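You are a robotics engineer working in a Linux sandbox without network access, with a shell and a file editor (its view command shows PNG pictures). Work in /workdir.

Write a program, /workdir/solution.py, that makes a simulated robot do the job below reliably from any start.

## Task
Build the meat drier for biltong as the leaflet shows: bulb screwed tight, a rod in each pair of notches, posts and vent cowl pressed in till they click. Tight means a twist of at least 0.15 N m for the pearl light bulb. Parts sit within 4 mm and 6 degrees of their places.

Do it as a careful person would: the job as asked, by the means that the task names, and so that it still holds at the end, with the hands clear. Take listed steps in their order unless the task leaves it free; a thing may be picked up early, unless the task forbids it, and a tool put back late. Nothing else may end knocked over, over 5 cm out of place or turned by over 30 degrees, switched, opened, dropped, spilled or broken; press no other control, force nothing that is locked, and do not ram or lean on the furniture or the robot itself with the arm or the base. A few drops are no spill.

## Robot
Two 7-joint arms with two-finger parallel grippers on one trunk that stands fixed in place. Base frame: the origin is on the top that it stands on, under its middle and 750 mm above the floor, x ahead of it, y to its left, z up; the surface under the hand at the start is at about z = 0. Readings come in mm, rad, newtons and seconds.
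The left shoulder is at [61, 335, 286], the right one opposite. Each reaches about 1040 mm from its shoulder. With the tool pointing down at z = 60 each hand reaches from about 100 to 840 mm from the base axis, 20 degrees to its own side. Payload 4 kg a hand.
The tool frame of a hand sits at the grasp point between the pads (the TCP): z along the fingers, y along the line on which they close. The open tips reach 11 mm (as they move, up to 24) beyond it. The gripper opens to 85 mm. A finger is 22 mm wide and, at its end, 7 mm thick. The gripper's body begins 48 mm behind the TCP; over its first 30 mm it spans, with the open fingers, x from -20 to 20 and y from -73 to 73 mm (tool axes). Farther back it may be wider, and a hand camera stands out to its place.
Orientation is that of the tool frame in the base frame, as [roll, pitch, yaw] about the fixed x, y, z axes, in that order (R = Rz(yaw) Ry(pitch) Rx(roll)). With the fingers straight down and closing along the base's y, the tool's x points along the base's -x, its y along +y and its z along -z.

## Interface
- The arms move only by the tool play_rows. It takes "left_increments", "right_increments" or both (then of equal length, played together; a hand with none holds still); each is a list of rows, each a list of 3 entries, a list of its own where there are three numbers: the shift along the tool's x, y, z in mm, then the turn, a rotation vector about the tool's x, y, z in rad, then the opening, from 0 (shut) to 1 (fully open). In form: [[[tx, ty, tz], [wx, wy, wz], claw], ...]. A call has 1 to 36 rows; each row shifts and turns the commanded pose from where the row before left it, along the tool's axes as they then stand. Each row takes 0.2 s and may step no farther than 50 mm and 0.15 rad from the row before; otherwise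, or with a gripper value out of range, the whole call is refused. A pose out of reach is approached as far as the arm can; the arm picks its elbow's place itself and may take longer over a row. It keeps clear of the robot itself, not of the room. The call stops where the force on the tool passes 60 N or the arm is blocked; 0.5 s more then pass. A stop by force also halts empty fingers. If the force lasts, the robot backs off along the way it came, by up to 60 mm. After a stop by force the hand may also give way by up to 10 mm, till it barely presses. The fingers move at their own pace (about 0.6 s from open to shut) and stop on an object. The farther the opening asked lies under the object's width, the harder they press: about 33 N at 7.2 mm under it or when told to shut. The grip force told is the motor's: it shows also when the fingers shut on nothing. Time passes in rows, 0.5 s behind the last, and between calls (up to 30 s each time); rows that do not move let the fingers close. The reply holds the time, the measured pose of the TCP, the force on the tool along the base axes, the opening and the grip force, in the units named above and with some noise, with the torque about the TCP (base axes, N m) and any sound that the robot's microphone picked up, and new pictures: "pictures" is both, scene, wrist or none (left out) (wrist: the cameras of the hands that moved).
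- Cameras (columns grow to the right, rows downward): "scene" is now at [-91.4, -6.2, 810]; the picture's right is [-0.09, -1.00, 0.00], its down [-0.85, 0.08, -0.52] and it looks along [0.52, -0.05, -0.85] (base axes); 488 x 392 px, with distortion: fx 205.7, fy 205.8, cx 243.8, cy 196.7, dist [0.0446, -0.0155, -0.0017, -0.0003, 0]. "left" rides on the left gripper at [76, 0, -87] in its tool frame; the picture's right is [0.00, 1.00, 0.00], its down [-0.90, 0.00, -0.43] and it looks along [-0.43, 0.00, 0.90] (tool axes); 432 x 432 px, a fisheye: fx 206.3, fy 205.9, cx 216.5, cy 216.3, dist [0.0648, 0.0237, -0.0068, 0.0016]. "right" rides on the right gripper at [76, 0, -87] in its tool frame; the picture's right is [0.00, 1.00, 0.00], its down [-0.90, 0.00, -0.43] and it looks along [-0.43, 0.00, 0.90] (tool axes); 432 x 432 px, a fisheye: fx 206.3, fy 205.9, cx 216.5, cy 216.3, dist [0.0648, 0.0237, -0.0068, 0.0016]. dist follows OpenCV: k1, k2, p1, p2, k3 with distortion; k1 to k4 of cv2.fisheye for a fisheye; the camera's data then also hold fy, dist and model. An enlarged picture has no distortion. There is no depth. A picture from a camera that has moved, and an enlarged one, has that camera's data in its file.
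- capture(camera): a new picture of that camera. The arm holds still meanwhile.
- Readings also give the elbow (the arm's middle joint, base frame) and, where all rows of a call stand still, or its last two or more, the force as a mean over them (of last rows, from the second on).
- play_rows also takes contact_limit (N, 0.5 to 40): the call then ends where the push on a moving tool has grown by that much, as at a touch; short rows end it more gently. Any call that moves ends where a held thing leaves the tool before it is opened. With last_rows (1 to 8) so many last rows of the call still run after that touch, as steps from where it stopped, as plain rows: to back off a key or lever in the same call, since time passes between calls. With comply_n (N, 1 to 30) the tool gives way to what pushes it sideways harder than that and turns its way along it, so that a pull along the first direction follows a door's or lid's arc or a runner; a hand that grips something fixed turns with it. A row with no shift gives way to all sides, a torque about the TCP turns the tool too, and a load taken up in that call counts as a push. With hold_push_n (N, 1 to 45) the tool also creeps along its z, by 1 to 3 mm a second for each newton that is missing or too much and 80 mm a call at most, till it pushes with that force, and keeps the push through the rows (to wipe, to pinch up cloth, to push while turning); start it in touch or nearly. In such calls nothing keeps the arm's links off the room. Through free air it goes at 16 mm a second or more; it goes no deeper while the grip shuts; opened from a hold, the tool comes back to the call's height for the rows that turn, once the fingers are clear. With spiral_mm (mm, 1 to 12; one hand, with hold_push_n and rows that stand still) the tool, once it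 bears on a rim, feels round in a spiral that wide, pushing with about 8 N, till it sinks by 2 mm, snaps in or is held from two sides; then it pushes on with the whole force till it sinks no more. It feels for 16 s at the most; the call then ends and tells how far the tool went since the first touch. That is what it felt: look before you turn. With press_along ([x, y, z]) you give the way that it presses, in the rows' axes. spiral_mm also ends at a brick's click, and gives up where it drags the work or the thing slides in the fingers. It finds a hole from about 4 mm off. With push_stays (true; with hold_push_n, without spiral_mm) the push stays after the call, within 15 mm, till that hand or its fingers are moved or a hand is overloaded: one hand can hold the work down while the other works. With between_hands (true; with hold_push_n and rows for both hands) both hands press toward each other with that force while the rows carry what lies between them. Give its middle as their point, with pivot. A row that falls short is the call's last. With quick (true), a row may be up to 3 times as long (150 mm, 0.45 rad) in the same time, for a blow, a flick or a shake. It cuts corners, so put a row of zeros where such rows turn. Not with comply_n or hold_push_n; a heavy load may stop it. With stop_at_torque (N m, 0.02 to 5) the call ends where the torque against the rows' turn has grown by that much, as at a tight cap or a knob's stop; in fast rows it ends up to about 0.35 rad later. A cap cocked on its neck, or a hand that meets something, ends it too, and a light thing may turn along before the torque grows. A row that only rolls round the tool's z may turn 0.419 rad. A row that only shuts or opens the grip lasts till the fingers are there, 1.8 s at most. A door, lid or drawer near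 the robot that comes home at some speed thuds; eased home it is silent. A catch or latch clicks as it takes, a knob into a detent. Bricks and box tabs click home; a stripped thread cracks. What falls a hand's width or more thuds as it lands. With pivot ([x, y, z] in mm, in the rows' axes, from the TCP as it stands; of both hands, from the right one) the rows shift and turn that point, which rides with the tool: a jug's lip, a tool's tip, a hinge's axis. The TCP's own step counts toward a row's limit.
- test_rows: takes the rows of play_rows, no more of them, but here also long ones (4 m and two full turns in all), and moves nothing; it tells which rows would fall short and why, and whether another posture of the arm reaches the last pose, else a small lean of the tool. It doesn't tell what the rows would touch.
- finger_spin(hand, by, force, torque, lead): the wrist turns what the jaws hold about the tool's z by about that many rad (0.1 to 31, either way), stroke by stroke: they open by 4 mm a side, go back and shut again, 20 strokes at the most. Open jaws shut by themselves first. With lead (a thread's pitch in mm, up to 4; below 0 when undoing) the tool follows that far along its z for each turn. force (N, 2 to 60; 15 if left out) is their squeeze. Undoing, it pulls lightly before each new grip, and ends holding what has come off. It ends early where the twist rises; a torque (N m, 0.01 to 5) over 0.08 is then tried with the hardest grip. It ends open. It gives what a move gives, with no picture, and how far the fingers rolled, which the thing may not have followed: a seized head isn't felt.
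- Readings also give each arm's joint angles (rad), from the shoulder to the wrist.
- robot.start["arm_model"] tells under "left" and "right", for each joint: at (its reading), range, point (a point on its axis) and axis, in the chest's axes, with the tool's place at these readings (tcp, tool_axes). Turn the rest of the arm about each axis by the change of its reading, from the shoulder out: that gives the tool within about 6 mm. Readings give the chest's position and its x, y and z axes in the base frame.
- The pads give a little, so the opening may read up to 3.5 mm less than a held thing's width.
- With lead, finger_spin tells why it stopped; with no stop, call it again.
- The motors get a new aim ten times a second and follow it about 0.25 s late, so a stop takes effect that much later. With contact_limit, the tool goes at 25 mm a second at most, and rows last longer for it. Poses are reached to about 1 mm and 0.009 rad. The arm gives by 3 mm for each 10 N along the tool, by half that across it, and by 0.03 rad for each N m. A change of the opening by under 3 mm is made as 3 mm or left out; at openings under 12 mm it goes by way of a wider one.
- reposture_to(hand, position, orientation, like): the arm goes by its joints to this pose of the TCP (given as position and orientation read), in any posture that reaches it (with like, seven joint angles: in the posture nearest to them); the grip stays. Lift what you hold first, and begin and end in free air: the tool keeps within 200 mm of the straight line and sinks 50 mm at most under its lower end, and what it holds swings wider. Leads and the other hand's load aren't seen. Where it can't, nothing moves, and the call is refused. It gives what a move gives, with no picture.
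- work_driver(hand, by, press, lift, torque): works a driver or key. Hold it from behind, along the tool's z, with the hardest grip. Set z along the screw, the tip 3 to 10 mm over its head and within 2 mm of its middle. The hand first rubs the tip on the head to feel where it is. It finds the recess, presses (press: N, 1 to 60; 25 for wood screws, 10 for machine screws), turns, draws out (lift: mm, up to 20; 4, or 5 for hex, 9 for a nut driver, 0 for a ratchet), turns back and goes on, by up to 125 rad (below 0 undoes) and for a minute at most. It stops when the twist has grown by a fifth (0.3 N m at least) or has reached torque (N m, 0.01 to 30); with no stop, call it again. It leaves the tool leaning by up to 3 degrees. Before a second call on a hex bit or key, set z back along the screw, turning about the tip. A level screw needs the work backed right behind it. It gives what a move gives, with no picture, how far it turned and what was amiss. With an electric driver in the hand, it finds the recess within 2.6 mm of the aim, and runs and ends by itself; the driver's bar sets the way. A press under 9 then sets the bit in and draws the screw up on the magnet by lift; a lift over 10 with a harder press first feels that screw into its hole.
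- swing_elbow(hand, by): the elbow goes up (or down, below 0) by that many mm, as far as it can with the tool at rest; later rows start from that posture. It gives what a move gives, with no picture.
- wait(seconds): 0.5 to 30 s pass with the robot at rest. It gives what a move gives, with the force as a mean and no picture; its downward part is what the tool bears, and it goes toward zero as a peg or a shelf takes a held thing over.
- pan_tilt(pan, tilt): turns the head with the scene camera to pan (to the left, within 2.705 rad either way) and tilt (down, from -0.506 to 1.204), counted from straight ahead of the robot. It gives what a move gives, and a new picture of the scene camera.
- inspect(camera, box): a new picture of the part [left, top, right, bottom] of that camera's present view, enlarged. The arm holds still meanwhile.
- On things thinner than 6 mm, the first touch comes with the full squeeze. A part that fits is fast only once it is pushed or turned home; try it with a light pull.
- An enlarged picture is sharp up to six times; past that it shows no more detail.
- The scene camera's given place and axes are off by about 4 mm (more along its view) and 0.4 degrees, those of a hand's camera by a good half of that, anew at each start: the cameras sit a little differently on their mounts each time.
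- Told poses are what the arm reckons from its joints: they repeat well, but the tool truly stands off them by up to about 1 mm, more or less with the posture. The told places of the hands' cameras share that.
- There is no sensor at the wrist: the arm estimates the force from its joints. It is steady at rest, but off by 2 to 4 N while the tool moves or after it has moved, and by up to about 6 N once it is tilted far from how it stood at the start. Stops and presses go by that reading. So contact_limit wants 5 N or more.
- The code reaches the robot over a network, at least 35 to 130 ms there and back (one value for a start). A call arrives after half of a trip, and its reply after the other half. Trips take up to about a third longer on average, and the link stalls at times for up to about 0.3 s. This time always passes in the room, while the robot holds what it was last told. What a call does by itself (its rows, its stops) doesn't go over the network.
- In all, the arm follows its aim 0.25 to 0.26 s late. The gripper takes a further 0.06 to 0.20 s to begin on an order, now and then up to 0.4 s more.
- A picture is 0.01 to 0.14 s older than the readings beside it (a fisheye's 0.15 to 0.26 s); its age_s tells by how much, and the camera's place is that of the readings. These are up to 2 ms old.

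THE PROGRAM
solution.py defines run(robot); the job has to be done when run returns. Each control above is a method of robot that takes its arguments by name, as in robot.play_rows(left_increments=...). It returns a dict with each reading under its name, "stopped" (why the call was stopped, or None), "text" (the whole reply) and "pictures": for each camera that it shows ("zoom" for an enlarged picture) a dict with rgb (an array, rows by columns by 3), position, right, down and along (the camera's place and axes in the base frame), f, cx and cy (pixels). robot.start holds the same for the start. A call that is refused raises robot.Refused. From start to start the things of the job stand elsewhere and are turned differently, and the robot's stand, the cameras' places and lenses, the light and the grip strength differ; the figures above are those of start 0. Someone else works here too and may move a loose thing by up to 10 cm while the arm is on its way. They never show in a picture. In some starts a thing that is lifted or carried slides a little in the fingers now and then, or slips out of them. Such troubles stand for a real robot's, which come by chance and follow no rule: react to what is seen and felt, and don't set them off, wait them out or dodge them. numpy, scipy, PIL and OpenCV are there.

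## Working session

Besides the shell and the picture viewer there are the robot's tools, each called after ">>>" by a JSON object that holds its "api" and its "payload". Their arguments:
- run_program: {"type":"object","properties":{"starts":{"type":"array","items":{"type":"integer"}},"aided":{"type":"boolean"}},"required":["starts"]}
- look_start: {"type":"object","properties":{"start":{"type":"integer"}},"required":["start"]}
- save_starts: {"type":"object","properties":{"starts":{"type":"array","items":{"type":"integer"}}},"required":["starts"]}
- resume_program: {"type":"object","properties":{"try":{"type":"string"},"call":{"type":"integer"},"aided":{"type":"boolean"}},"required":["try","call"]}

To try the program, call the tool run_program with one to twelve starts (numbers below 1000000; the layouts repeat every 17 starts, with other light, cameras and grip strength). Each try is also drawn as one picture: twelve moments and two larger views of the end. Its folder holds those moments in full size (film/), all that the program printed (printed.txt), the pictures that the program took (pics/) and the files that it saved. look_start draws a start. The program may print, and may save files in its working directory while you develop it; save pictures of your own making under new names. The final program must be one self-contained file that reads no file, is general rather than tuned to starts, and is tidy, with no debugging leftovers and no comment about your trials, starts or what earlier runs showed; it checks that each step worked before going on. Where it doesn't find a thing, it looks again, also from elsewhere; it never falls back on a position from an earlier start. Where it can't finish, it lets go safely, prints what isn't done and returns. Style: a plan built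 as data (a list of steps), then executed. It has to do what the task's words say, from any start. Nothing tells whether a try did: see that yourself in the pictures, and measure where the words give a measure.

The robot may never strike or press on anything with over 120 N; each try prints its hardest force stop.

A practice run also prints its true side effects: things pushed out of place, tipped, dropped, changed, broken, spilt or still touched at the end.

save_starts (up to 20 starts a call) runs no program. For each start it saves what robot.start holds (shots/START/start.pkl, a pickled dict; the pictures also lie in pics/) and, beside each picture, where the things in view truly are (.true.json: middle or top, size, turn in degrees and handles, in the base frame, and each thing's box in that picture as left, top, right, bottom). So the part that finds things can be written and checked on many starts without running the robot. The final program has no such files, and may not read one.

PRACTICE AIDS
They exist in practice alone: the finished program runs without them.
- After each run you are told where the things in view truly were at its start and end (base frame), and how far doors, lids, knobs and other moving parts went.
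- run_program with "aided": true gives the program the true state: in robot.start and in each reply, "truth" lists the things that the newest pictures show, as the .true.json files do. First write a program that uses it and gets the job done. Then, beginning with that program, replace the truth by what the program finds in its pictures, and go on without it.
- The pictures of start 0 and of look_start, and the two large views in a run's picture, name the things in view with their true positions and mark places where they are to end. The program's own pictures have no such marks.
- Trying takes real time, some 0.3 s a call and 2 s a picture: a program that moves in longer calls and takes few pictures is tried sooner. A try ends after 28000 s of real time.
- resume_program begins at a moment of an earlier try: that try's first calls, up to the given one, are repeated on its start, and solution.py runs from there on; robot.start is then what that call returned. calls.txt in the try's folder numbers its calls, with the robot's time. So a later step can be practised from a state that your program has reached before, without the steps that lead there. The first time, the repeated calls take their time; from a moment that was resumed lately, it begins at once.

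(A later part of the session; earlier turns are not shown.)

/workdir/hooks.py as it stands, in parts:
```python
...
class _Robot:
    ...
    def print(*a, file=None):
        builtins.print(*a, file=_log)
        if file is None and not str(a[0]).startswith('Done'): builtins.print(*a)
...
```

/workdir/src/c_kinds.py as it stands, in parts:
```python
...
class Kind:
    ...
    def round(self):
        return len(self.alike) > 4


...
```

```bash
cd /workdir && ls runs | tail -8; ls runs/022_start10 | head -30; cat rep.py lg.sh show.py ed.py; nproc; free -g
```

```text
020_start2
020_start5
021_start2
021_start5
022_start10
022_start2
022_start4
022_start5
calls.txt
film
film.png
fits.pkl
k001.pkl
k002.pkl
k003.pkl
k004.pkl
k005.pkl
k006.pkl
k007.pkl
k008.pkl
k009.pkl
k010.pkl
k011.pkl
k012.pkl
k013.pkl
k014.pkl
k015.pkl
k016.pkl
k017.pkl
k018.pkl
k019.pkl
k020.pkl
k021.pkl
k022.pkl
k023.pkl
k024.pkl
k025.pkl
k026.pkl
"""compact report of runs: rep.py 022"""
import sys,glob,re
for d in sorted(glob.glob(f'/workdir/runs/{sys.argv[1]}*'),key=lambda d:int(d.split('start')[1])):
    L=open(d+'/log.txt').read().split('\n'); out=[]; cur=[]; n=-1; worst=0
    def flush():
        if cur: out.append(f"{n}:"+','.join(cur))
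    picks=ins=0
    for l in L:
        m=re.search(r'=+ (\d+) ',l)
        if m: flush(); cur=[]; n=int(m.group(1)); picks=0; continue
        if '> pick' in l:
            picks+=1
            if picks>(2 if n==0 else 1): cur.append('repick')
        if 'SLID' in l: cur.append('slid')
        m=re.search(r'check_grip.*ERR\[(.*?)\]',l)
        if m:
            e=[float(x) for x in m.group(1).split()]
            if max(abs(e[0]),abs(e[1]))>2.5 or abs(e[2])>4: cur.append('E'+str([round(x) for x in e]).replace(' ',''))
        if 'thud' in l: cur.append('thud')
        if 'out of reach' in l: cur.append('reach')
        if '> seek' in l: cur.append('seek')
        if '> put_aside' in l: cur.append('aside')
        if '< line_up' in l and 'again' in l: cur.append('again')
        if l and not re.match(r' *\d+ ',l) and not l.startswith(('Done','real')): cur.append('"'+l.split(': ')[-1][:60]+'"' if not l.startswith('Stopped') else l[:60])
    flush()
    print(d.split('/')[-1],f'done {sum(l.startswith("Done") for l in L)}',' | '.join(out)[:int(sys.argv[2]) if len(sys.argv)>2 else 600])
#!/bin/bash
# lg.sh run [from-pattern] [to-pattern]: the log without plain moves
f=$(ls -d /workdir/runs/$1*|head -1)/log.txt
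sed -n "/${2:-build}/,/${3:-NEVER}/p" $f | grep -v "\. play [0-9]*  \[.*\] $" | sed -E 's/ \([0-9]s\)//; s/ +/ /g; s/J \[[^]]*\] //; s/\(right hand\)//; s/; the com.*//; s/ tilt0$//; s/z\[-?0.0, -?0.0, 1.0\]/up/; s/^ ?([0-9]+) [0-9.]+ /\1 /; s/contact_limit/cl/' | cut -c1-150
import dev,pickle,sys,mont,cv2,numpy as np
m=dev.module()
def fits(run):
    F=[]
    with open(f'{run}/fits.pkl','rb') as f:
        while True:
            try: F.append(pickle.load(f))
            except EOFError: return F
def load(run,n,mount=None,kind=None,pose=None):
    k=pickle.load(open(f'{run}/k{n:03d}.pkl','rb')); d=k['data']; d['rgb']=cv2.imdecode(d['rgb'],1)
    p=m.Picture(d,k['mount'] if mount is None else mount,k['boxes']); p.tool=k['tool']; p.truth=k['truth']; p.things=k['things']; p.number=n
    if kind:
        K={x.name:x for x in m.__dict__.values() if isinstance(x,m.Kind)}
        own=min((i for i,t in enumerate(p.things) if t[0]==kind),key=lambda i:np.linalg.norm(p.things[i][1][:3,3]-pose[:3,3]),default=-1)
        for i,(nm,ps) in enumerate(p.things):
            if K[nm].solid and i!=own: e=np.array(K[nm].solid); p.boxes=p.boxes+[(ps@m.shift(*e.mean(0)),(e[1]-e[0])/2)]
    return p
def pics(run,f): return [load(run,n,mo,f['kind'],f['guess']) for n,mo in zip(f['pics'],f['mounts'])]
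def folder(r):
    import glob
    return r if '/' in r else sorted(glob.glob(f'/workdir/runs/{r}'+('' if '_' in r else '*')))[0]
if __name__=='__main__':
    run=folder(sys.argv[1]); F=fits(run); ims=[]
    for a in sys.argv[2:]:
        if a[0]=='p': p=load(run,int(a[1:])); ims.append(dev.draw(p,[],450)); cv2.putText(ims[-1],a,(3,14),0,.5,(0,255,255)); continue
        f=F[int(a)]
        for p in pics(run,f)[-5:]:
            ims.append(dev.draw(p,[(getattr(m,f['shape']),f['pose'])],450)); cv2.putText(ims[-1],f"#{a} p{p.number} q{f['q']:.2f}",(3,14),0,.5,(0,255,255))
    mont.mont(ims,cols=min(4,len(ims)),size=450)
def sub(f,a,b):
    f='/workdir/'+(f if '.' in f else [x for x in __import__('glob').glob('src/*.py',root_dir='/workdir') if x[4]==f][0])
    s=open(f).read(); assert s.count(a)==1,(f,s.count(a),a); open(f,'w').write(s.replace(a,b))
def meth(f,name,new):
    """replace def name (method or function) by new text"""
    import re
    f='/workdir/'+[x for x in __import__('glob').glob('src/*.py',root_dir='/workdir') if x[4]==f][0]
    s=open(f).read(); m=re.search(r'^( *)def '+name+r'\(',s,re.M); assert m,name
    ind=m.group(1); e=re.search(r'\n\n+(?= {0,%d}\S)'%len(ind),s[m.end():])
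    end=m.end()+e.start() if e else len(s.rstrip('\n'))
    new=new.strip('\n')
    s=s[:m.start()]+new+s[end:] if new else s[:m.start()].rstrip('\n')+s[end:]
    open(f,'w').write(s)
2
               total        used        free      shared  buff/cache   available
Mem:               3           0           3           0           0           3
Swap:              0           0           0
```

View /workdir/start0/pics/000_scene.png

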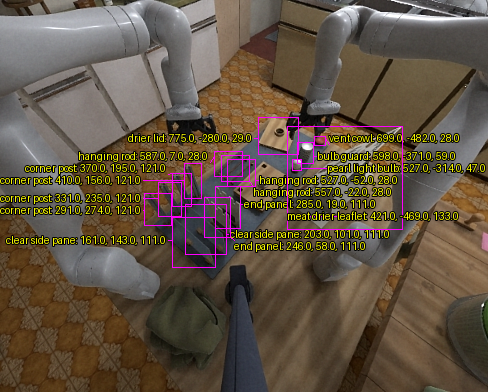

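```bash
cd /workdir && sed -n '/= 9 /,$p' runs/022_start10/log.txt | sed -E 's/ \([0-9]s\)//; s/ +/ /g; s/\(right hand\)//; s/; the com.*//' | cut -c1-190 | head -90
```

```text
 402 631.4 > build ==================== 9 slide in clear pane 2 real 510s
 403 636.9 . play 18 [448.9 172. 412.3] w18.0 F [-1, -1, 0] J [-1.1, -0.4, -2.3, 1.2, -0.3, 1.7, 0.5] 
 405 639.4 . play 8 [228.5 30.5 406.9] w18.0 F [-2, -3, -2] J [-1.8, -0.5, -2.3, 1.1, -0.5, 1.9, 1.2] 
 406 639.4 < fit #244 PANE q0.54 [400.9 61.7 13.2] z[-0.03, -0.0, 1.0] h-270.0 ERR[0.9 0.9 1.1] tilt2
 406 639.4 < choose [0.6, 0.0, 0.0, 1.0]
 406 639.4 > pick 
 407 644.8 . play 23 [394.3 61.4 248.3] w18.0 F [0, -2, 0] J [-1.2, -0.7, -2.0, 1.5, -0.6, 1.4, 0.0] 
 408 645.8 . play 2 [394.2 61.3 248.5] w18.0 F [0, -2, 0] J [-1.2, -0.7, -2.0, 1.5, -0.6, 1.4, 0.0] 
 409 645.8 < fit #245 PANE q0.54 [400.6 62. 13.2] z[-0.03, 0.0, 1.0] h-270.0 ERR[0.8 1.4 1.1] tilt2
 410 646.9 . play 2 [394.1 62.9 248.4] w18.0 F [0, -2, 0] J [-1.2, -0.7, -2.0, 1.5, -0.6, 1.4, 0.0] 
 411 647.8 . play 2 [394.3 61.4 248.3] w18.0 F [0, -2, 0] J [-1.2, -0.7, -2.0, 1.5, -0.6, 1.4, 0.0] 
 412 648.8 . play 2 [393.5 62.4 248.4] w18.0 F [0, -2, 0] J [-1.2, -0.7, -2.0, 1.5, -0.6, 1.4, 0.0] 
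 413 652.1 . play 12 {'contact_limit': 10} [396.8 62.6 178.9] w18.0 F [-1, -1, -1] J [-1.2, -0.7, -2.1, 1.6, -0.7, 1.2, 0.1] 
 414 653.2 . play 1 [395.9 62.2 178.7] w2.8 F [0, 0, 0] J [-1.2, -0.7, -2.1, 1.6, -0.7, 1.2, 0.1] 
 414 653.2 > bring 
 415 654.5 . play 3 [395.8 62.7 206.1] w2.8 F [0, -2, 0] J [-1.2, -0.7, -2.0, 1.5, -0.7, 1.3, 0.0] 
 417 654.5 < fit #246 PANE q0.38 [401. 63.5 40.4] z[-0.03, 0.0, 1.0] h-269.9 ERR[ 0.4 2.1 27.3] tilt1
 417 654.5 < fit #247 PANE q0.46 [401.2 63. 28.2] z[-0.03, -0.0, 1.0] h-269.9 ERR[ 0.7 1.5 15.1] tilt1
 417 654.5 < fit #248 PANE q0.46 [401.6 63.8 15.7] z[-0.03, 0.01, 1.0] h-270.0 ERR[1.2 3.2 2.6] tilt1
 417 654.5 < check_grip SLID grip [ -0.3 -0.2 178. ] [-0.1 -0.1 -0.1] ERR[ 0.7 1.5 15.1] tilt1
 418 655.8 . play 2 [395.6 62.7 218.4] w2.8 F [0, -3, 0] J [-1.2, -0.7, -2.0, 1.5, -0.7, 1.3, 0.0] 
 420 655.8 < fit #249 PANE q0.38 [402.7 62.8 40.4] z[-0.03, -0.0, 1.0] h-270.2 ERR[ 1.4 1.3 15.4] tilt1
 420 655.8 < fit #250 PANE q0.37 [401.4 61.6 25.3] z[-0.03, 0.0, 1.0] h-270.0 ERR[0.9 0.5 0.2] tilt1
 420 655.8 < fit #251 PANE q0.36 [401.5 61.9 25.4] z[-0.03, 0.0, 1.0] h-270.0 ERR[0.9 0.8 0.4] tilt1
 420 655.8 < check_grip grip [ -0.1 -1.8 178.1] [ 0.3 -0.1 0.1] ERR[ 1.4 1.3 15.4] tilt1
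 421 659.7 . play 32 [391.4 85.6 219.3] w28.5 F [0, -5, -3] J [-1.2, -0.7, -2.0, 1.6, -0.7, 1.3, -0.8] stopped in row 15 : the arm was blocked
slide in clear pane 2: the arm was stopped: stopped in row 15 : the arm was blocked
 421 659.7 > recover 
 422 663.1 . play 14 [396.3 63.1 219.4] w3.5 F [-1, -1, -1] J [-1.3, -0.6, -2.2, 1.5, -0.6, 1.3, -0.1] 
 424 663.1 < fit #252 PANE q0.36 [401.5 64.3 40.5] z[-0.02, -0.0, 1.0] h-271.5 ERR[ 1.6 2.7 14.5] tilt2
 424 663.1 < fit #253 PANE q0.37 [400.2 65.5 31.5] z[-0.02, -0.01, 1.0] h-271.7 ERR[0.5 3.3 5.4] tilt2
 424 663.1 < fit #254 PANE q0.40 [401.4 70.9 35.8] z[-0.02, -0.03, 1.0] h-271.6 ERR[1.5 6.2 9.7] tilt2
 424 663.1 < check_grip grip [ -0.8 -2.2 179. ] [ 0.3 0. -0.2] ERR[ 1.6 2.7 14.5] tilt2
 425 664.4 . play 2 [395.3 61.4 222.6] w3.2 F [-1, -1, 0] J [-1.3, -0.6, -2.2, 1.5, -0.6, 1.3, -0.1] 
 426 665.4 . play 2 [395.5 59.6 222.1] w2.8 F [1, -2, -2] J [-1.3, -0.6, -2.2, 1.5, -0.6, 1.3, -0.0] 
 427 667.0 . play 12 {'contact_limit': 7} [394.9 59.8 208.9] w2.8 F [-1, -2, -2] J [-1.3, -0.7, -2.2, 1.5, -0.6, 1.3, -0.0] stopped in row 5 : TOUCH
 427 667.0 > release 
 428 668.0 . play 1 [395. 59.7 208.9] w18.0 F [-1, -3, -1] J [-1.3, -0.7, -2.2, 1.5, -0.6, 1.3, -0.0] 
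 429 669.3 . play 3 [393.9 59.6 264.4] w18.0 F [-1, -2, 0] J [-1.3, -0.6, -2.1, 1.4, -0.5, 1.4, -0.1] 
 430 671.8 . play 9 [451. 174.5 430.6] w18.0 F [0, -2, 0] J [-1.1, -0.4, -2.3, 1.1, -0.3, 1.8, 0.5] 
 432 674.9 . play 8 [230.2 31.6 423.7] w18.0 F [0, -3, -1] J [-1.9, -0.5, -2.3, 1.0, -0.5, 1.9, 1.2] 
 433 674.9 < fit #255 PANE q0.50 [397.8 63.5 16.8] z[-0.01, -0.0, 1.0] h-270.0 ERR[0.7 0.5 4.8] tilt2
 433 674.9 < choose [0.5, 0.0, 0.0, 1.0]
 433 674.9 > pick 
 434 680.8 . play 25 [397. 63.6 250.9] w18.0 F [-1, -2, 0] J [-1.2, -0.7, -2.0, 1.4, -0.6, 1.4, -0.0] 
 435 681.7 . play 2 [397. 63.7 251.1] w18.0 F [-1, -2, 0] J [-1.2, -0.7, -2.0, 1.4, -0.6, 1.4, -0.0] 
 436 681.7 < fit #256 PANE q0.53 [400.4 63.5 16.8] z[-0.03, -0.0, 1.0] h-270.0 ERR[1.1 0.3 4.7] tilt2
 437 682.8 . play 2 [394.3 63.4 250.7] w18.0 F [1, -1, -1] J [-1.2, -0.7, -2.0, 1.4, -0.6, 1.4, 0.0] 
 438 683.7 . play 2 [393.9 61.9 250.9] w18.0 F [1, -2, 0] J [-1.2, -0.7, -2.0, 1.4, -0.6, 1.4, 0.0] 
 439 687.0 . play 12 {'contact_limit': 10} [395.4 62.8 181.3] w18.0 F [0, -2, -1] J [-1.2, -0.7, -2.1, 1.6, -0.7, 1.3, 0.1] 
 440 688.2 . play 1 [395.4 62.8 181.1] w2.8 F [0, -2, -1] J [-1.2, -0.7, -2.1, 1.6, -0.7, 1.3, 0.1] 
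 440 688.2 > bring 
 441 689.2 . play 2 [395.3 63.1 204.9] w2.8 F [-2, -2, 1] J [-1.2, -0.7, -2.0, 1.5, -0.7, 1.3, 0.0] 
 443 689.2 < fit #257 PANE q0.35 [399.6 63.6 39.8] z[-0.02, -0.0, 1.0] h-269.8 ERR[-0.4 2. 27.7] tilt2
 443 689.2 < fit #258 PANE q0.44 [399.9 63. 29.2] z[-0.02, 0.0, 1.0] h-269.8 ERR[-0.1 1.9 17.2] tilt2
 443 689.2 < fit #259 PANE q0.48 [400.3 60.8 15.5] z[-0.02, 0.02, 1.0] h-270.0 ERR[0.2 1.8 3.5] tilt2
 443 689.2 < check_grip SLID grip [ 1. -0.2 175.8] [-0.2 0.4 -0.1] ERR[-0.1 1.9 17.2] tilt2
 444 690.5 . play 2 [396. 62.8 214.3] w2.8 F [0, -2, -1] J [-1.2, -0.7, -2.0, 1.5, -0.7, 1.3, 0.0] 
 446 690.5 < fit #260 PANE q0.43 [400.4 64.1 38.8] z[-0.02, -0.0, 1.0] h-269.9 ERR[ 0.7 2.3 17.7] tilt1
 446 690.5 < fit #261 PANE q0.41 [400.3 64. 25.7] z[-0.02, -0.0, 1.0] h-269.9 ERR[0.6 2.4 4.7] tilt1
 446 690.5 < fit #262 PANE q0.44 [400.2 63.4 27.1] z[-0.02, 0.01, 1.0] h-269.9 ERR[0.6 3.2 6.1] tilt1
 446 690.5 < check_grip grip [ 0.3 -0.5 175.6] [-0.2 0.3 -0. ] ERR[ 0.7 2.3 17.7] tilt1
 447 694.3 . play 33 [392.2 85.8 215.9] w28.5 F [-2, -2, 0] J [-1.2, -0.7, -2.0, 1.6, -0.7, 1.3, -0.8] stopped in row 15 : the arm was blocked
slide in clear pane 2: the arm was stopped: stopped in row 15 : the arm was blocked
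 447 694.3 > recover 
 448 697.7 . play 14 [395.3 62.1 220.6] w3.2 F [-1, -4, -1] J [-1.3, -0.6, -2.2, 1.5, -0.6, 1.3, -0.1] 
 450 697.7 < fit #263 PANE q0.33 [400. 67.2 45.8] z[-0.02, -0.02, 1.0] h-270.8 ERR[-0.1 7.9 20.7] tilt2
 450 697.7 < fit #264 PANE q0.45 [401.1 67.4 26.4] z[-0.03, -0.02, 1.0] h-270.7 ERR[0.7 8.2 1.4] tilt2
 450 697.7 < fit #265 PANE q0.48 [401.4 63.5 29.9] z[-0.03, -0.03, 1.0] h-271.0 ERR[1. 3.6 4.8] tilt2
 450 697.7 < check_grip SLID grip [ -1. -0.2 194.3] [-0.2 0.1 -0.5] ERR[0.7 8.2 1.4] tilt2
 451 698.9 . play 2 [394.7 60.5 240.9] w2.8 F [-1, -2, 0] J [-1.3, -0.6, -2.2, 1.5, -0.5, 1.3, -0.1] 
 452 700.5 . play 12 {'contact_limit': 7} [395.2 61. 232.1] w2.8 F [1, -3, 2] J [-1.3, -0.6, -2.2, 1.5, -0.6, 1.3, -0.1] stopped in row 5 : TOUCH
 452 700.5 > release 
 453 701.6 . play 1 [395.2 61. 232. ] w18.0 F [1, -3, 1] J [-1.3, -0.6, -2.2, 1.5, -0.6, 1.3, -0.1] 
 454 702.8 . play 3 [393.6 61. 272.3] w18.0 F [-1, -2, -2] J [-1.3, -0.6, -2.1, 1.4, -0.5, 1.4, -0.1] 
 455 705.2 . play 9 [451.6 176.6 438.1] w18.0 F [-1, -1, -1] J [-1.1, -0.4, -2.3, 1.1, -0.3, 1.8, 0.5] 
 457 707.6 . play 8 [229. 34.8 433.4] w18.0 F [0, -3, 0] J [-1.9, -0.5, -2.3, 1.0, -0.5, 1.9, 1.2] 
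 458 707.6 < fit #266 PANE q0.33 [407.3 63.7 32.5] z[-0.05, 0.0, 1.0] h-269.9 ERR[ 7.8 12.6 20.4] tilt3
 458 707.6 < choose [0.7, 0.0, 0.0, 0.0]
 458 707.6 > pick 
 459 713.2 . play 24 [396.5 65.8 266.9] w18.0 F [-1, -1, -1] J [-1.2, -0.6, -2.0, 1.4, -0.6, 1.4, -0.0] 
 460 714.1 . play 2 [396.5 65.6 267.1] w18.0 F [-1, -1, -1] J [-1.2, -0.6, -2.0, 1.4, -0.6, 1.4, -0.0] 
 461 714.1 < fit #267 PANE q0.34 [401.3 61.1 32.2] z[-0.04, -0.0, 1.0] h-270.0 ERR[ 2.4 9.5 20.2] tilt3
 462 715.2 . play 2 [392.6 61.5 266.6] w18.0 F [-1, -2, -1] J [-1.2, -0.6, -2.0, 1.4, -0.6, 1.4, -0.0] 
 463 716.1 . play 2 [391.9 60.5 266.4] w18.0 F [-2, -2, 0] J [-1.2, -0.6, -2.0, 1.4, -0.6, 1.4, -0.0] 
 464 719.4 . play 12 {'contact_limit': 10} [393.5 60.3 197. ] w18.0 F [0, -2, -1] J [-1.2, -0.7, -2.1, 1.5, -0.7, 1.3, 0.1] 
 465 720.4 . play 1 [393.9 61. 196.5] w3.2 F [0, -2, -1] J [-1.2, -0.7, -2.1, 1.5, -0.7, 1.3, 0.1] 
 465 720.4 > bring 
 466 724.3 . play 36 [385.7 75.6 206.7] w28.8 F [0, 2, 0] J [-1.3, -0.5, -2.3, 1.6, -0.5, 1.1, 0.8] stopped in row 17 : the arm was blocked
slide in clear pane 2: the arm was stopped: stopped in row 17 : the arm was blocked
```

```bash
cd /workdir && sed -n '/= 8 /,/= 9 /p' runs/022_start10/log.txt | sed -E 's/ \([0-9]s\)//; s/ +/ /g; s/\(right hand\)//; s/; the com.*//' | cut -c1-190 | head -60; cat runs/022_start10/printed.txt | tail -30 | cut -c1-300
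```

```text
 362 574.3 > build ==================== 8 slide in clear pane 1 real 470s
 363 578.2 . play 13 [425.1 187.7 411.3] w18.0 F [0, -3, 0] J [-0.9, -0.3, -2.1, 1.3, -0.3, 1.7, 0.0] 
 365 580.6 . play 8 [174.6 64.8 411.6] w18.0 F [-1, -2, 0] J [-1.6, -0.4, -2.0, 1.3, -0.3, 1.7, 0.8] 
 366 580.6 < fit #222 PANE q0.56 [341.4 61. 12. ] z[-0.03, -0.0, 1.0] h-269.9 ERR[ 0.7 0.2 -0. ] tilt2
 366 580.6 < choose [0.9, 0.0, 0.0, 1.0]
 366 580.6 > pick 
 367 585.3 . play 19 [334.9 60.1 246.9] w18.0 F [0, -1, 1] J [-1.3, -0.6, -2.0, 1.6, -0.6, 1.3, 0.1] 
 368 586.2 . play 2 [334.9 60.1 247.1] w18.0 F [0, -1, 1] J [-1.3, -0.6, -2.0, 1.6, -0.6, 1.3, 0.1] 
 369 586.2 < fit #223 PANE q0.53 [340.1 61.1 12.1] z[-0.03, -0.0, 1.0] h-269.8 ERR[-0.1 0.3 0.1] tilt2
 370 587.3 . play 2 [334.8 60.2 247. ] w18.0 F [0, -1, 1] J [-1.3, -0.6, -2.0, 1.6, -0.6, 1.3, 0.1] 
 371 588.2 . play 2 [334. 60.8 246.9] w18.0 F [0, -1, 1] J [-1.3, -0.6, -2.0, 1.6, -0.6, 1.3, 0.1] 
 372 591.5 . play 12 {'contact_limit': 10} [335.9 61.1 177.3] w18.0 F [-1, -3, 1] J [-1.3, -0.7, -2.1, 1.7, -0.7, 1.2, 0.2] 
 373 592.7 . play 1 [335.9 61.1 177.4] w2.8 F [0, -3, 1] J [-1.3, -0.7, -2.1, 1.7, -0.7, 1.2, 0.2] 
 373 592.7 > bring 
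 374 594.0 . play 3 [335.9 61. 205.2] w2.8 F [-1, -1, -2] J [-1.3, -0.6, -2.0, 1.6, -0.6, 1.2, 0.2] 
 376 594.0 < fit #224 PANE q0.55 [340.9 61.5 39.3] z[-0.03, 0.0, 1.0] h-270.0 ERR[ 0.6 0.9 -0.7] tilt1
 376 594.0 < fit #225 PANE q0.56 [340.5 60.4 36.6] z[-0.03, 0.0, 1.0] h-269.7 ERR[ 0.2 -0.2 -3.4] tilt1
 376 594.0 < fit #226 PANE q0.56 [340.7 60.8 38.2] z[-0.03, 0.0, 1.0] h-269.9 ERR[ 0.4 0.4 -1.8] tilt1
 376 594.0 < check_grip grip [ -0.3 -0. 165.9] [-0.2 0.1 0. ] ERR[ 0.6 0.9 -0.7] tilt1
 377 600.3 . play 27 [222. -40.2 209.8] w2.8 F [0, -3, -2] J [-1.6, -0.9, -1.8, 1.4, -0.9, 1.5, -1.0] 
 379 600.3 < fit #227 PANE q0.46 [221.3 -40. 45.4] z[0.0, -0.0, 1.0] h-0.1 ERR[0.5 0.4 0.4] tilt0
 379 600.3 < fit #228 PANE q0.38 [223.3 -40. -5.7] z[-0.0, -0.0, 1.0] h0.1 ERR[ 2.1 0.1 -50.7] tilt0
 379 600.3 < fit #229 PANE q0.46 [219.2 -40.4 46.3] z[0.02, 0.0, 1.0] h0.0 ERR[-0.3 0.2 1.3] tilt0
 379 600.3 < check_grip grip [ 0.7 0.4 164.4] [-0.1 0.2 0.1] ERR[0.5 0.4 0.4] tilt0
 380 604.5 . play 16 [ 3.3 -29.4 215.3] w2.8 F [0, -2, -3] J [-2.0, -0.9, -1.8, 1.4, -0.9, 1.5, -0.6] 
 382 604.5 < fit #230 PANE q0.56 [ 2.8 -28.8 50.3] z[0.0, -0.0, 1.0] h0.2 ERR[0.6 0.8 0.3] tilt0
 382 604.5 < fit #231 PANE q0.55 [ 2.2 -29.2 48.4] z[0.01, -0.0, 1.0] h0.1 ERR[ 0.3 0.6 -1.6] tilt0
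 382 604.5 < fit #232 PANE q0.56 [ 2.7 -29.2 51. ] z[0.0, -0.0, 1.0] h0.2 ERR[0.3 0.7 1. ] tilt0
 382 604.5 < check_grip grip [ 0.4 0.8 165. ] [-0.2 0.2 0. ] ERR[0.6 0.8 0.3] tilt0
 383 605.9 . play 2 [ 2.3 -14.9 214.5] w2.8 F [0, -2, -3] J [-2.0, -0.8, -1.8, 1.5, -0.9, 1.4, -0.5] 
 384 608.4 . play 10 [ 2. -14.1 416.5] w2.8 F [-2, -1, -2] J [-2.1, -0.7, -1.7, 1.0, -0.8, 1.9, -0.8] 
 386 608.4 < fit #233 PANE q0.50 [ 2.9 -28.4 252.4] z[-0.01, 0.09, 1.0] h0.2 ERR[0.5 0.9 0. ] tilt5
 386 608.4 < fit #234 PANE q0.50 [ 2.8 -28.7 251.8] z[-0.01, 0.09, 1.0] h0.1 ERR[ 0.3 0.7 -0.6] tilt5
 386 608.4 < fit #235 PANE q0.52 [ 5. -26.9 255.2] z[-0.02, 0.08, 1.0] h0.3 ERR[1.6 1.9 2.9] tilt5
 386 608.4 < check_grip grip [ -0. 0.6 164.7] [-0.1 0. -0. ] ERR[0.5 0.9 0. ] tilt5
 387 609.8 . play 2 [ 1.8 5.3 411.8] w2.8 F [0, -2, 1] J [-2.1, -0.7, -1.7, 1.0, -0.7, 1.9, -0.8] 
 387 609.8 > insert 
 389 609.8 < fit #236 FRAME q0.50 [ 0.5 66.8 39.9] z[0.0, -0.0, 1.0] h-179.8 ERR[ 0. 1.2 13.9] tilt0
 391 609.8 < fit #237 PANE q0.53 [ 1.8 6.2 247.5] z[-0.0, -0.0, 1.0] h0.1 ERR[0.5 0.4 0.5] tilt0
 391 609.8 < fit #238 PANE q0.53 [ 1.1 5.6 247.3] z[0.0, 0.0, 1.0] h0.1 ERR[0.2 0.1 0.3] tilt0
 391 609.8 < fit #239 PANE q0.53 [ 1.8 6.2 247.7] z[-0.0, -0.0, 1.0] h0.1 ERR[0.5 0.4 0.7] tilt0
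 391 609.8 < check_grip grip [ 0.6 0.6 164.3] [-0.1 0.1 0.1] ERR[0.5 0.4 0.5] tilt0
 392 611.7 . play 2 [ 1.3 6.1 411.8] w2.8 F [0, -2, 0] J [-2.1, -0.7, -1.7, 1.0, -0.7, 1.9, -0.7] 
 393 612.6 . play 2 [ 0.4 6.6 411.4] w2.8 F [0, -2, 0] J [-2.1, -0.7, -1.7, 1.0, -0.7, 1.9, -0.7] 
 394 615.0 . play 9 {'contact_limit': 7} [ 1.1 6.4 386.4] w2.8 F [-1, -2, -2] J [-2.1, -0.7, -1.7, 1.1, -0.7, 1.9, -0.7] 
 395 622.2 . play 21 {'contact_limit': 15} [ 1.3 5.9 219.4] w2.8 F [3, 0, 0] J [-2.0, -0.8, -1.8, 1.5, -0.8, 1.5, -0.6] 
 396 624.4 . play 10 {'contact_limit': 9} [ 1.3 5.9 205.2] w2.8 F [-1, -2, 1] J [-2.0, -0.8, -1.8, 1.5, -0.8, 1.4, -0.6] stopped in row 8 : TOUCH
 396 624.4 < insert height 1.0
 396 624.4 > release 
 397 625.4 . play 1 [ 2. 6.8 205.4] w18.0 F [-2, -2, -1] J [-2.0, -0.8, -1.8, 1.5, -0.8, 1.4, -0.6] 
 398 626.7 . play 4 [ 0.6 6.6 275.6] w18.0 F [0, -2, 1] J [-2.0, -0.8, -1.7, 1.4, -0.8, 1.6, -0.6] 
 399 629.0 . play 8 [185.6 11.7 432.9] w18.0 F [-1, -2, 0] J [-1.6, -0.7, -1.7, 0.9, -0.6, 2.0, -0.7] 
 401 631.4 . play 8 [-54.5 79.4 450.1] w18.0 F [-1, -1, -1] J [-2.4, -0.5, -1.9, 1.0, -0.7, 2.1, -0.1] 
 402 631.4 < fit #240 PANE q0.66 [ 2.2 6.6 38.2] z[-0.01, -0.0, 1.0] h0.1 ERR[ 0.4 0.2 -1.8] tilt0
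 402 631.4 < fit #241 FRAME q0.57 [ 0.1 65.7 38.7] z[0.0, -0.0, 1.0] h-179.9 ERR[-0.3 0.1 12.7] tilt0
 402 631.4 < fit #242 PANE q0.67 [-1.3 6.5 38.3] z[-0.0, -0.0, 1.0] h0.1 ERR[-1.9 0.2 -1.7] tilt0
 402 631.4 < fit #243 PANE q0.61 [-0.8 6.9 46.1] z[0.0, 0.0, 1.0] h0.1 ERR[-0.9 1. 6.1] tilt0
 402 631.4 < standing -0.5
 402 631.4 < build DONE slide in clear pane 1 miss [ 0.7 -1.6 -0.5] tilt 0.1
Done: slide in clear pane 1
slide in clear pane 2: the arm was stopped: stopped in row 15 (right hand): the arm was blocked; the commanded pose is now the measured one
slide in clear pane 2: the arm was stopped: stopped in row 15 (right hand): the arm was blocked; the commanded pose is now the measured one
slide in clear pane 2: the arm was stopped: stopped in row 17 (right hand): the arm was blocked; the commanded pose is now the measured one
slide in clear pane 2: the fingers met something on their way to the pane
slide in clear pane 2: the fingers met something on their way to the pane
slide in clear pane 2: the fingers met something on their way to the pane
slide in clear pane 2: the fingers met something on their way to the pane
slide in clear pane 2: the fingers met something on their way to the pane
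slide in clear pane 2: the fingers met something on their way to the pane
Stopped, because the pane could not be built in. Not done: slide in clear pane 2; lay rod 1 in its notches; lay rod 2 in its notches; lay rod 3 in its notches; set the lid on the posts; press in the vent cowl
real 635s cpu 104s calls 546 pics 217
```

```bash
cd /workdir && sed -n '/= 9 /,$p' runs/022_start2/log.txt | sed -E 's/ \([0-9]s\)//; s/ +/ /g; s/\(right hand\)//; s/; the com.*//' | cut -c1-170 | head -32; sed -n '410,420p' runs/022_start10/calls.txt | cut -c1-200; cat mk.py
cat > solution.py <<'E'
import numpy as np
def run(robot):
    def show(r, tag):
        t=[x for x in robot.capture(camera='right').get('truth',[]) if 'pane' in x['name']]
        print(tag, r['t'], np.round(r['right_position'],1), 'w',r['right_grip_width'],'gf',r['right_grip_force'],'F',r['right_wrist_force'],[ (x['centre'],x.get('tilt')) for x in t], r['stopped'])
    print(robot.start['text'][:900])
    for k in range(6):
        show(robot.play_rows(right_increments=[[[0,0,-4],[0,0,0],0]]),k)
E
```

```text
 370 636.9 > build ==================== 9 slide in clear pane 2 real 490s
 371 642.3 . play 17 [427.4 128.3 423.5] w18.1 F [0, -1, 0] J [-1.0, -0.5, -2.0, 1.0, -0.3, 1.8, 1.2] 
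 373 644.6 . play 7 [234.1 1.8 394.8] w18.1 F [1, 1, 0] J [-2.0, -0.6, -2.2, 0.9, -0.7, 2.1, 1.8] 
 374 644.6 < fit #227 PANE q0.53 [400.1 61.3 12.8] z[-0.03, -0.0, 1.0] h-270.1 ERR[0.3 0.5 0.8] tilt2
 374 644.6 < choose [0.7, 0.0, 0.0, 1.0]
 374 644.6 > pick 
 375 651.5 . play 29 [393.6 60.2 246.7] w18.1 F [0, 0, 2] J [-1.2, -0.7, -1.8, 1.4, -0.7, 1.5, 0.1] 
 376 652.5 . play 2 [393.6 60.2 246.8] w18.1 F [0, 0, 2] J [-1.2, -0.7, -1.8, 1.4, -0.7, 1.5, 0.1] 
 377 652.5 < fit #228 PANE q0.55 [400.8 63.6 12.8] z[-0.03, 0.0, 1.0] h-270.1 ERR[0.5 3. 0.8] tilt2
 378 653.8 . play 2 [392.6 63.4 246.4] w18.1 F [1, 0, 2] J [-1.2, -0.7, -1.8, 1.5, -0.7, 1.5, 0.1] 
 379 654.8 . play 2 [393.2 64.1 246.4] w18.1 F [0, 0, 1] J [-1.2, -0.7, -1.8, 1.5, -0.7, 1.5, 0.1] 
 380 658.2 . play 12 {'contact_limit': 10} [395.2 64.1 177.1] w18.1 F [-1, 0, 1] J [-1.2, -0.8, -2.0, 1.6, -0.7, 1.3, 0.1] 
 381 659.5 . play 1 [395.6 64.8 177.3] w2.8 F [1, 0, 1] J [-1.2, -0.8, -2.0, 1.6, -0.7, 1.3, 0.1] 
 381 659.5 > bring 
 382 660.8 . play 3 [395.9 64.4 204.7] w2.8 F [1, 0, -1] J [-1.2, -0.7, -2.0, 1.5, -0.7, 1.3, 0.1] 
 384 660.8 < fit #229 PANE q0.52 [401.1 63.5 40.4] z[-0.03, 0.0, 1.0] h-270.3 ERR[0.2 3.8 1.3] tilt2
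 384 660.8 < fit #230 PANE q0.61 [401.4 63.5 36.7] z[-0.03, 0.0, 1.0] h-270.1 ERR[ 0.4 3.6 -2.4] tilt2
 384 660.8 < fit #231 PANE q0.61 [401.2 59.7 36.4] z[-0.03, 0.03, 1.0] h-270.2 ERR[ 0.3 2.9 -2.7] tilt2
 384 660.8 < check_grip grip [ 0.5 -0.2 168.1] [ 0. -0.1 -0.1] ERR[ 0.4 3.6 -2.4] tilt2
 385 668.4 . play 32 [203.2 -71.6 208.7] w2.8 F [0, 1, 0] J [-1.9, -0.7, -2.4, 1.3, -0.5, 1.3, 1.8] 
 387 668.4 < fit #232 PANE q0.20 [202.8 -71. 40.1] z[0.01, -0.0, 1.0] h-181.0 ERR[-74.6 2.7 -7. ] tilt49
 387 668.4 < fit #233 PANE q0.25 [203.5 -70.4 9.9] z[0.0, -0.0, 1.0] h-180.9 ERR[-74.5 3.1 -37.1] tilt49
 387 668.4 < fit #234 PANE q0.21 [206.9 -70.4 31.5] z[-0.01, -0.0, 1.0] h-180.9 ERR[-72.2 3. -15.5] tilt49
 387 668.4 < check_grip SLID grip [ 0.7 -1.1 198.8] [ 0.1 -0.1 -0.3] ERR[-74.5 3.1 -37.1] tilt49
 388 670.2 . play 3 [203.2 -71.5 243.1] w2.8 F [1, 0, 0] J [-1.9, -0.7, -2.4, 1.2, -0.5, 1.4, 1.8] 
 390 670.2 < fit #235 PANE q0.16 [203.4 -70.1 42.5] z[0.0, -0.0, 1.0] h-180.7 ERR[-74.6 3.3 -38.5] tilt49
 390 670.2 < fit #236 PANE q0.25 [203.4 -70.3 11.1] z[0.01, -0.0, 1.0] h-180.6 ERR[-74.4 3.3 -69.9] tilt49
 390 670.2 < fit #237 PANE q0.25 [202.5 -70.1 11.3] z[0.01, -0.0, 1.0] h-180.6 ERR[-74.9 3.3 -69.7] tilt49
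 390 670.2 < check_grip grip [ 0.6 -1.2 200.6] [ 0.1 -0. -0.5] ERR[-74.6 3.3 -38.5] tilt49
 391 675.3 . play 19 [ -2.4 -29.7 248.1] w2.8 F [0, 0, 0] J [-2.2, -0.6, -2.4, 1.3, -0.4, 1.4, 2.2] 
 393 675.3 < fit #238 PANE q0.16 [ -1.6 -29.4 47.5] z[0.0, -0.0, 1.0] h-181.2 ERR[-71.3 2.3 -32.5] tilt44
 393 675.3 < fit #239 PANE q0.21 [ -1.8 -29.2 21.7] z[0.0, -0.0, 1.0] h-181.2 ERR[-71.4 2.5 -58.3] tilt44
410 646.9 s play_rows
411 647.8 s play_rows
412 648.8 s play_rows
413 652.1 s play_rows
414 653.2 s play_rows
415 654.5 s play_rows
416 654.5 s capture
417 654.6 s inspect
418 655.8 s play_rows
419 655.8 s capture
420 655.9 s inspect
import sys,dev
s=dev.build()
if len(sys.argv)>1 and sys.argv[1]=='final': pass
else: s+=open('/workdir/hooks.py').read().replace('%OPT%',','.join(sys.argv[1:]))
open('/workdir/solution.py','w').write(s)
compile(s,'solution.py','exec'); print(len(s.split('\n')),'lines')
```

>>> {"api": "resume_program", "payload": {"try": "022_start10", "call": 414, "aided": true}}

```text
start 10: the program ran to its end; ended at 658 s after 12 calls; force stops 0; side effects: ww drier pane2 is still touched; picture: runs/023_start10/film.png
truly, at the start (base frame, mm): bulb guard middle [569.0, -293.0, 59.0], turned -34.0 degrees; end panel middle [285.0, 19.0, 111.0], turned 135.0 degrees; clear side pane middle [203.0, 101.0, 111.0], turned 135.0 degrees; end panel middle [246.0, 58.0, 111.0], turned 135.0 degrees; clear side pane middle [161.0, 143.0, 111.0], turned 135.0 degrees; hanging rod middle [527.0, -52.0, 28.0], turned 135.0 degrees; hanging rod middle [557.0, -22.0, 28.0], turned 135.0 degrees; hanging rod middle [587.0, 7.0, 28.0], turned 135.0 degrees; drier lid middle [732.0, -272.0, 29.0], turned 135.0 degrees; pearl light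 bulb middle [732.0, -487.0, 24.0], turned 83.0 degrees; corner post middle [410.0, 156.0, 121.0], turned 135.0 degrees; corner post middle [370.0, 195.0, 121.0], turned 135.0 degrees; corner post middle [331.0, 235.0, 121.0], turned 135.0 degrees; corner post middle [291.0, 274.0, 121.0], turned 135.0 degrees; vent cowl middle [636.0, -372.0, 28.0], turned -19.0 degrees; meat drier leaflet middle [454.0, -465.0, 133.0], turned 131.0 degrees
truly, at the end (base frame, mm): bulb guard middle [438.0, -140.0, 87.0], turned -36.0 degrees; end panel middle [502.0, -204.0, 139.0], turned 135.0 degrees; clear side pane middle [480.0, -99.0, 139.0], turned 45.0 degrees; end panel middle [374.0, -78.0, 139.0], turned 135.0 degrees; clear side pane middle [161.0, 143.0, 131.0], turned 135.0 degrees; hanging rod middle [527.0, -52.0, 28.0], turned 135.0 degrees; hanging rod middle [557.0, -22.0, 28.0], turned 135.0 degrees; hanging rod middle [587.0, 7.0, 28.0], turned 135.0 degrees; drier lid middle [732.0, -272.0, 29.0], turned 135.0 degrees; pearl light bulb middle [438.0, -141.0, 83.0], turned 140.0 degrees; corner post middle [332.0, -120.0, 131.0], turned 135.0 degrees; corner post middle [417.0, -35.0, 131.0], turned 135.0 degrees; corner post middle [460.0, -247.0, 131.0], turned 135.0 degrees; corner post middle [544.0, -162.0, 131.0], turned 135.0 degrees; vent cowl middle [636.0, -372.0, 28.0], turned -19.0 degrees; khaki shorts middle [-81.0, 165.0, 34.0], its own corners (two of the hem, then the upper outer ends) [[-56.0, 125.0, 1.0], [29.0, 223.0, 1.0], [-45.0, 296.0, 6.0], [-168.0, 209.0, 2.0]], the middle of its top edge [-42.0, 233.0, 1.0], 18% lying open
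t: 653.2
left_position: [330.1, 519.9, 390.2]
left_orientation: [3.14, 0.0, 2.791]
left_wrist_force: [-2.1, 0.9, 0.6]
left_mean force: [-2.08, 0.91, 0.63]
left_moment: [-0.18, -0.36, 0.02]
left_grip_width: 85.2
left_grip_force: 0.0
left_joint angles: [1.597, -0.864, 0.976, 1.58, 0.77, 2.005, 3.047]
left_elbow: [76.8, 645.9, 563.0]
right_position: [160.8, 141.3, 178.9]
right_orientation: [-3.112, -0.002, 0.783]
right_wrist_force: [-0.1, -0.2, -0.3]
right_mean force: [-0.36, -0.56, -0.69]
right_moment: [0.1, -0.22, -0.05]
right_grip_width: 2.8
right_grip_force: 20.8
right_joint angles: [-1.218, -0.742, -2.054, 1.578, -0.712, 1.246, 0.077]
right_elbow: [-53.0, -65.1, 591.9]
right joints allow a turn about the tool's z of: [0.175, -3.491]
chest position: [-0.1, 0.1, 285.8]
chest axes: [[1.0, 0.0, 0.0], [0.0, 1.0, 0.0], [0.0, 0.0, 1.0]]
head pan, tilt: [-0.019, 1.002]
0 654.1 [161.  140.9 183.4] w 4.0 gf 0.1 F [0.3, -1.3, -0.6] [([502.0, -204.0, 139.0], 0), ([480.0, -99.0, 139.0], 0), ([374.0, -78.0, 139.0], 0), ([161.0, 143.0, 111.0], 1)] None
1 655.0 [160.7 140.5 185.8] w 2.8 gf 21.2 F [1.3, -0.5, -0.6] [([502.0, -204.0, 139.0], 0), ([480.0, -99.0, 139.0], 0), ([374.0, -78.0, 139.0], 0), ([160.0, 143.0, 114.0], 1)] None
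2 655.8 [160.6 140.5 190.5] w 2.8 gf 21.5 F [0.8, -2.4, 0.6] [([502.0, -204.0, 139.0], 0), ([480.0, -99.0, 139.0], 0), ([374.0, -78.0, 139.0], 0), ([160.0, 143.0, 118.0], 2)] None
3 656.6 [160.4 140.5 194.6] w 2.8 gf 20.9 F [1.9, -1.7, -0.3] [([502.0, -204.0, 139.0], 0), ([480.0, -99.0, 139.0], 0), ([374.0, -78.0, 139.0], 0), ([160.0, 143.0, 122.0], 2)] None
4 657.4 [160.7 140.6 198.5] w 2.8 gf 21.3 F [0.3, -0.4, -1.4] [([502.0, -204.0, 139.0], 0), ([480.0, -99.0, 139.0], 0), ([374.0, -78.0, 139.0], 0), ([160.0, 143.0, 126.0], 2)] None
5 658.2 [161.6 140.1 202.9] w 2.8 gf 21.7 F [-1.2, -1.8, -2.2] [([502.0, -204.0, 139.0], 0), ([480.0, -99.0, 139.0], 0), ([374.0, -78.0, 139.0], 0), ([161.0, 143.0, 131.0], 2)] None
```

```bash
cd /workdir && cat > solution.py <<'E'
import numpy as np, cv2
def run(robot):
    n=[0]
    def shots():
        ims=[robot.capture(camera='right')['pictures']['right']['rgb']]
        for box in ([156,30,276,150],[156,110,276,230],[180,60,252,132]):
            ims.append(cv2.resize(robot.inspect(camera='right',box=box)['pictures']['zoom']['rgb'],(432,432)))
        cv2.imwrite(f's{n[0]}.png',np.hstack(ims)[...,::-1]); n[0]+=1
    shots()
    r=robot.play_rows(right_increments=[[[0,0,-9],[0,0,0],0]]*3)
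    print(r['text'][-600:])
    shots()
E
cat dev.py | head -60; cat mont.py
```

```text
import sys,pickle,json,glob,os
import numpy as np, cv2
def build(files=None):
    files=files or sorted(glob.glob('/workdir/src/[a-z]_*.py'))
    return '\n\n'.join(open(f).read() for f in files)
def module():
    import types
    m=types.ModuleType('drier'); sys.modules['drier']=m
    for f in sorted(glob.glob('/workdir/src/[a-z]_*.py')): exec(compile(open(f).read(),f,'exec'),m.__dict__)
    return m
def pic(d,mount=None,hand=True):
    import drier as m
    from lib0 import Rot
    if isinstance(d,str): d=pickle.load(open(d if d.endswith('.pkl') else d+'.pkl','rb'))
    tool=d['tool'] if 'tool' in d else m.frame(d['tcp'],d['R'])
    p=m.Picture(d,np.zeros(6) if mount is None else mount,[(tool@a,h) for a,h in m.hand_boxes(d['width'])] if hand else ())
    p.tool=tool; return p
def draw(p,items,size=None,crop=None,gain=1.2):
    import drier as m
    im=np.clip(p.rgb[...,::-1]*gain,0,255).astype(np.uint8); o=np.zeros(2); k=1
    if crop is not None:
        c,r=crop; c=p.project(np.array(c,float)); r=r*p.scale(np.array(crop[0],float)); o=c-r; k=size/(2*r)
    elif size: k=size/im.shape[1]
    if size: im=cv2.warpAffine(im,np.array([[k,0,-o[0]*k],[0,k,-o[1]*k]]),(size,size),flags=cv2.INTER_CUBIC)
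    im=np.ascontiguousarray(im)
    for shape,pose in items:
        s=shape.sample(p,pose,160)
        if s is None: continue
        for q in (p.project(m.apply(pose,s[0]))-o)*k: cv2.circle(im,(int(round(q[0]*8)),int(round(q[1]*8))),7,(0,255,0),-1,cv2.LINE_AA,3)
    return im
def surveys():
    for f in sorted(glob.glob('/workdir/runs/01[67]_start*/survey.pkl')):
        D=pickle.load(open(f,'rb')); T={}
        for t in D['truth']: T.setdefault(t['name'],{})[tuple(np.round(np.array(t['centre'])/5))]=t
        yield int(f.split('start')[1].split('/')[0]),D,{k:list(v.values()) for k,v in T.items()}
import cv2,numpy as np,sys,glob
def mont(files,out='v/a.png',cols=3,size=500,rot=False,label=True):
    ims=[]
    for f in files:
        im=cv2.imread(f) if isinstance(f,str) else f
        if rot: im=im[::-1,::-1]
        s=size/max(im.shape[:2])
        im=cv2.resize(im,None,fx=s,fy=s,interpolation=cv2.INTER_CUBIC if s>1 else cv2.INTER_AREA)
        c=np.zeros((size,size,3),np.uint8); c[:im.shape[0],:im.shape[1]]=im[:size,:size]
        if label and isinstance(f,str): cv2.putText(c,f.split('/')[-1][:-4],(3,14),0,0.5,(0,255,255),1)
        ims.append(c)
    while len(ims)%cols: ims.append(ims[0]*0)
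    cv2.imwrite(out,np.vstack([np.hstack(ims[i:i+cols]) for i in range(0,len(ims),cols)]))
if __name__=='__main__':
    mont(sys.argv[3:],cols=int(sys.argv[1]),size=int(sys.argv[2]))
```

>>> {"api": "resume_program", "payload": {"try": "022_start10", "call": 414, "aided": false}}

```text
start 10: the program ran to its end; ended at 655 s after 9 calls; force stops 0; side effects: ww drier pane2 is still touched; picture: runs/024_start10/film.png
truly, at the start (base frame, mm): bulb guard middle [569.0, -293.0, 59.0], turned -34.0 degrees; end panel middle [285.0, 19.0, 111.0], turned 135.0 degrees; clear side pane middle [203.0, 101.0, 111.0], turned 135.0 degrees; end panel middle [246.0, 58.0, 111.0], turned 135.0 degrees; clear side pane middle [161.0, 143.0, 111.0], turned 135.0 degrees; hanging rod middle [527.0, -52.0, 28.0], turned 135.0 degrees; hanging rod middle [557.0, -22.0, 28.0], turned 135.0 degrees; hanging rod middle [587.0, 7.0, 28.0], turned 135.0 degrees; drier lid middle [732.0, -272.0, 29.0], turned 135.0 degrees; pearl light bulb middle [732.0, -487.0, 24.0], turned 83.0 degrees; corner post middle [410.0, 156.0, 121.0], turned 135.0 degrees; corner post middle [370.0, 195.0, 121.0], turned 135.0 degrees; corner post middle [331.0, 235.0, 121.0], turned 135.0 degrees; corner post middle [291.0, 274.0, 121.0], turned 135.0 degrees; vent cowl middle [636.0, -372.0, 28.0], turned -19.0 degrees; meat drier leaflet middle [454.0, -465.0, 133.0], turned 131.0 degrees
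truly, at the end (base frame, mm): bulb guard middle [438.0, -140.0, 87.0], turned -36.0 degrees; end panel middle [502.0, -204.0, 139.0], turned 135.0 degrees; clear side pane middle [480.0, -99.0, 139.0], turned 45.0 degrees; end panel middle [374.0, -78.0, 139.0], turned 135.0 degrees; clear side pane middle [161.0, 142.0, 138.0], turned 135.0 degrees; hanging rod middle [527.0, -52.0, 28.0], turned 135.0 degrees; hanging rod middle [557.0, -22.0, 28.0], turned 135.0 degrees; hanging rod middle [587.0, 7.0, 28.0], turned 135.0 degrees; drier lid middle [732.0, -272.0, 29.0], turned 135.0 degrees; corner post middle [332.0, -120.0, 131.0], turned 135.0 degrees; corner post middle [417.0, -35.0, 131.0], turned 135.0 degrees; corner post middle [460.0, -247.0, 131.0], turned 135.0 degrees; corner post middle [544.0, -162.0, 131.0], turned 135.0 degrees; vent cowl middle [636.0, -372.0, 28.0], turned -19.0 degrees; khaki shorts middle [-81.0, 165.0, 34.0], its own corners (two of the hem, then the upper outer ends) [[-56.0, 125.0, 1.0], [29.0, 223.0, 1.0], [-45.0, 296.0, 6.0], [-168.0, 209.0, 2.0]], the middle of its top edge [-42.0, 233.0, 1.0], 18% lying open; drier base middle [438.0, -141.0, 40.0], turned 135.0 degrees
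0
left_joint angles: [1.597, -0.864, 0.976, 1.58, 0.77, 2.005, 3.047]
left_elbow: [76.8, 645.9, 563.0]
right_position: [160.7, 140.2, 205.7]
right_orientation: [-3.112, 0.0, 0.783]
right_wrist_force: [-1.7, -2.4, -1.2]
right_moment: [0.34, -0.35, -0.3]
right_grip_width: 2.8
right_grip_force: 21.3
right_joint angles: [-1.21, -0.71, -2.028, 1.536, -0.682, 1.307, 0.052]
right_elbow: [-52.1, -74.8, 601.0]
right joints allow a turn about the tool's z of: [0.349, -3.491]
chest position: [-0.1, 0.1, 285.8]
chest axes: [[1.0, 0.0, 0.0], [0.0, 1.0, 0.0], [0.0, 0.0, 1.0]]
head pan, tilt: [-0.019, 1.002]
```

```bash
cd /workdir && python3 -c "
import cv2,numpy as np
cv2.imwrite('v/a.png',np.vstack([cv2.imread(f'runs/024_start10/s{i}.png') for i in (0,1)]))"
cat > solution.py <<'E'
import numpy as np, cv2
def run(robot):
    def row(z,c):
        r=robot.play_rows(right_increments=[[[0,0,z],[0,0,0],c]]); return f"{r['t']:.1f} z{r['right_position'][2]:.0f} w{r['right_grip_width']} f{r['right_grip_force']}"
    for k in range(14):
        out=[row(0,18/85),row(0,0)]
        if k%2: robot.capture(camera='right')
        out+=[row(-4,0),row(-4,0),row(0,0),row(8,0)]
        print(k,' | '.join(out))
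E
```

```text
(no output)
```

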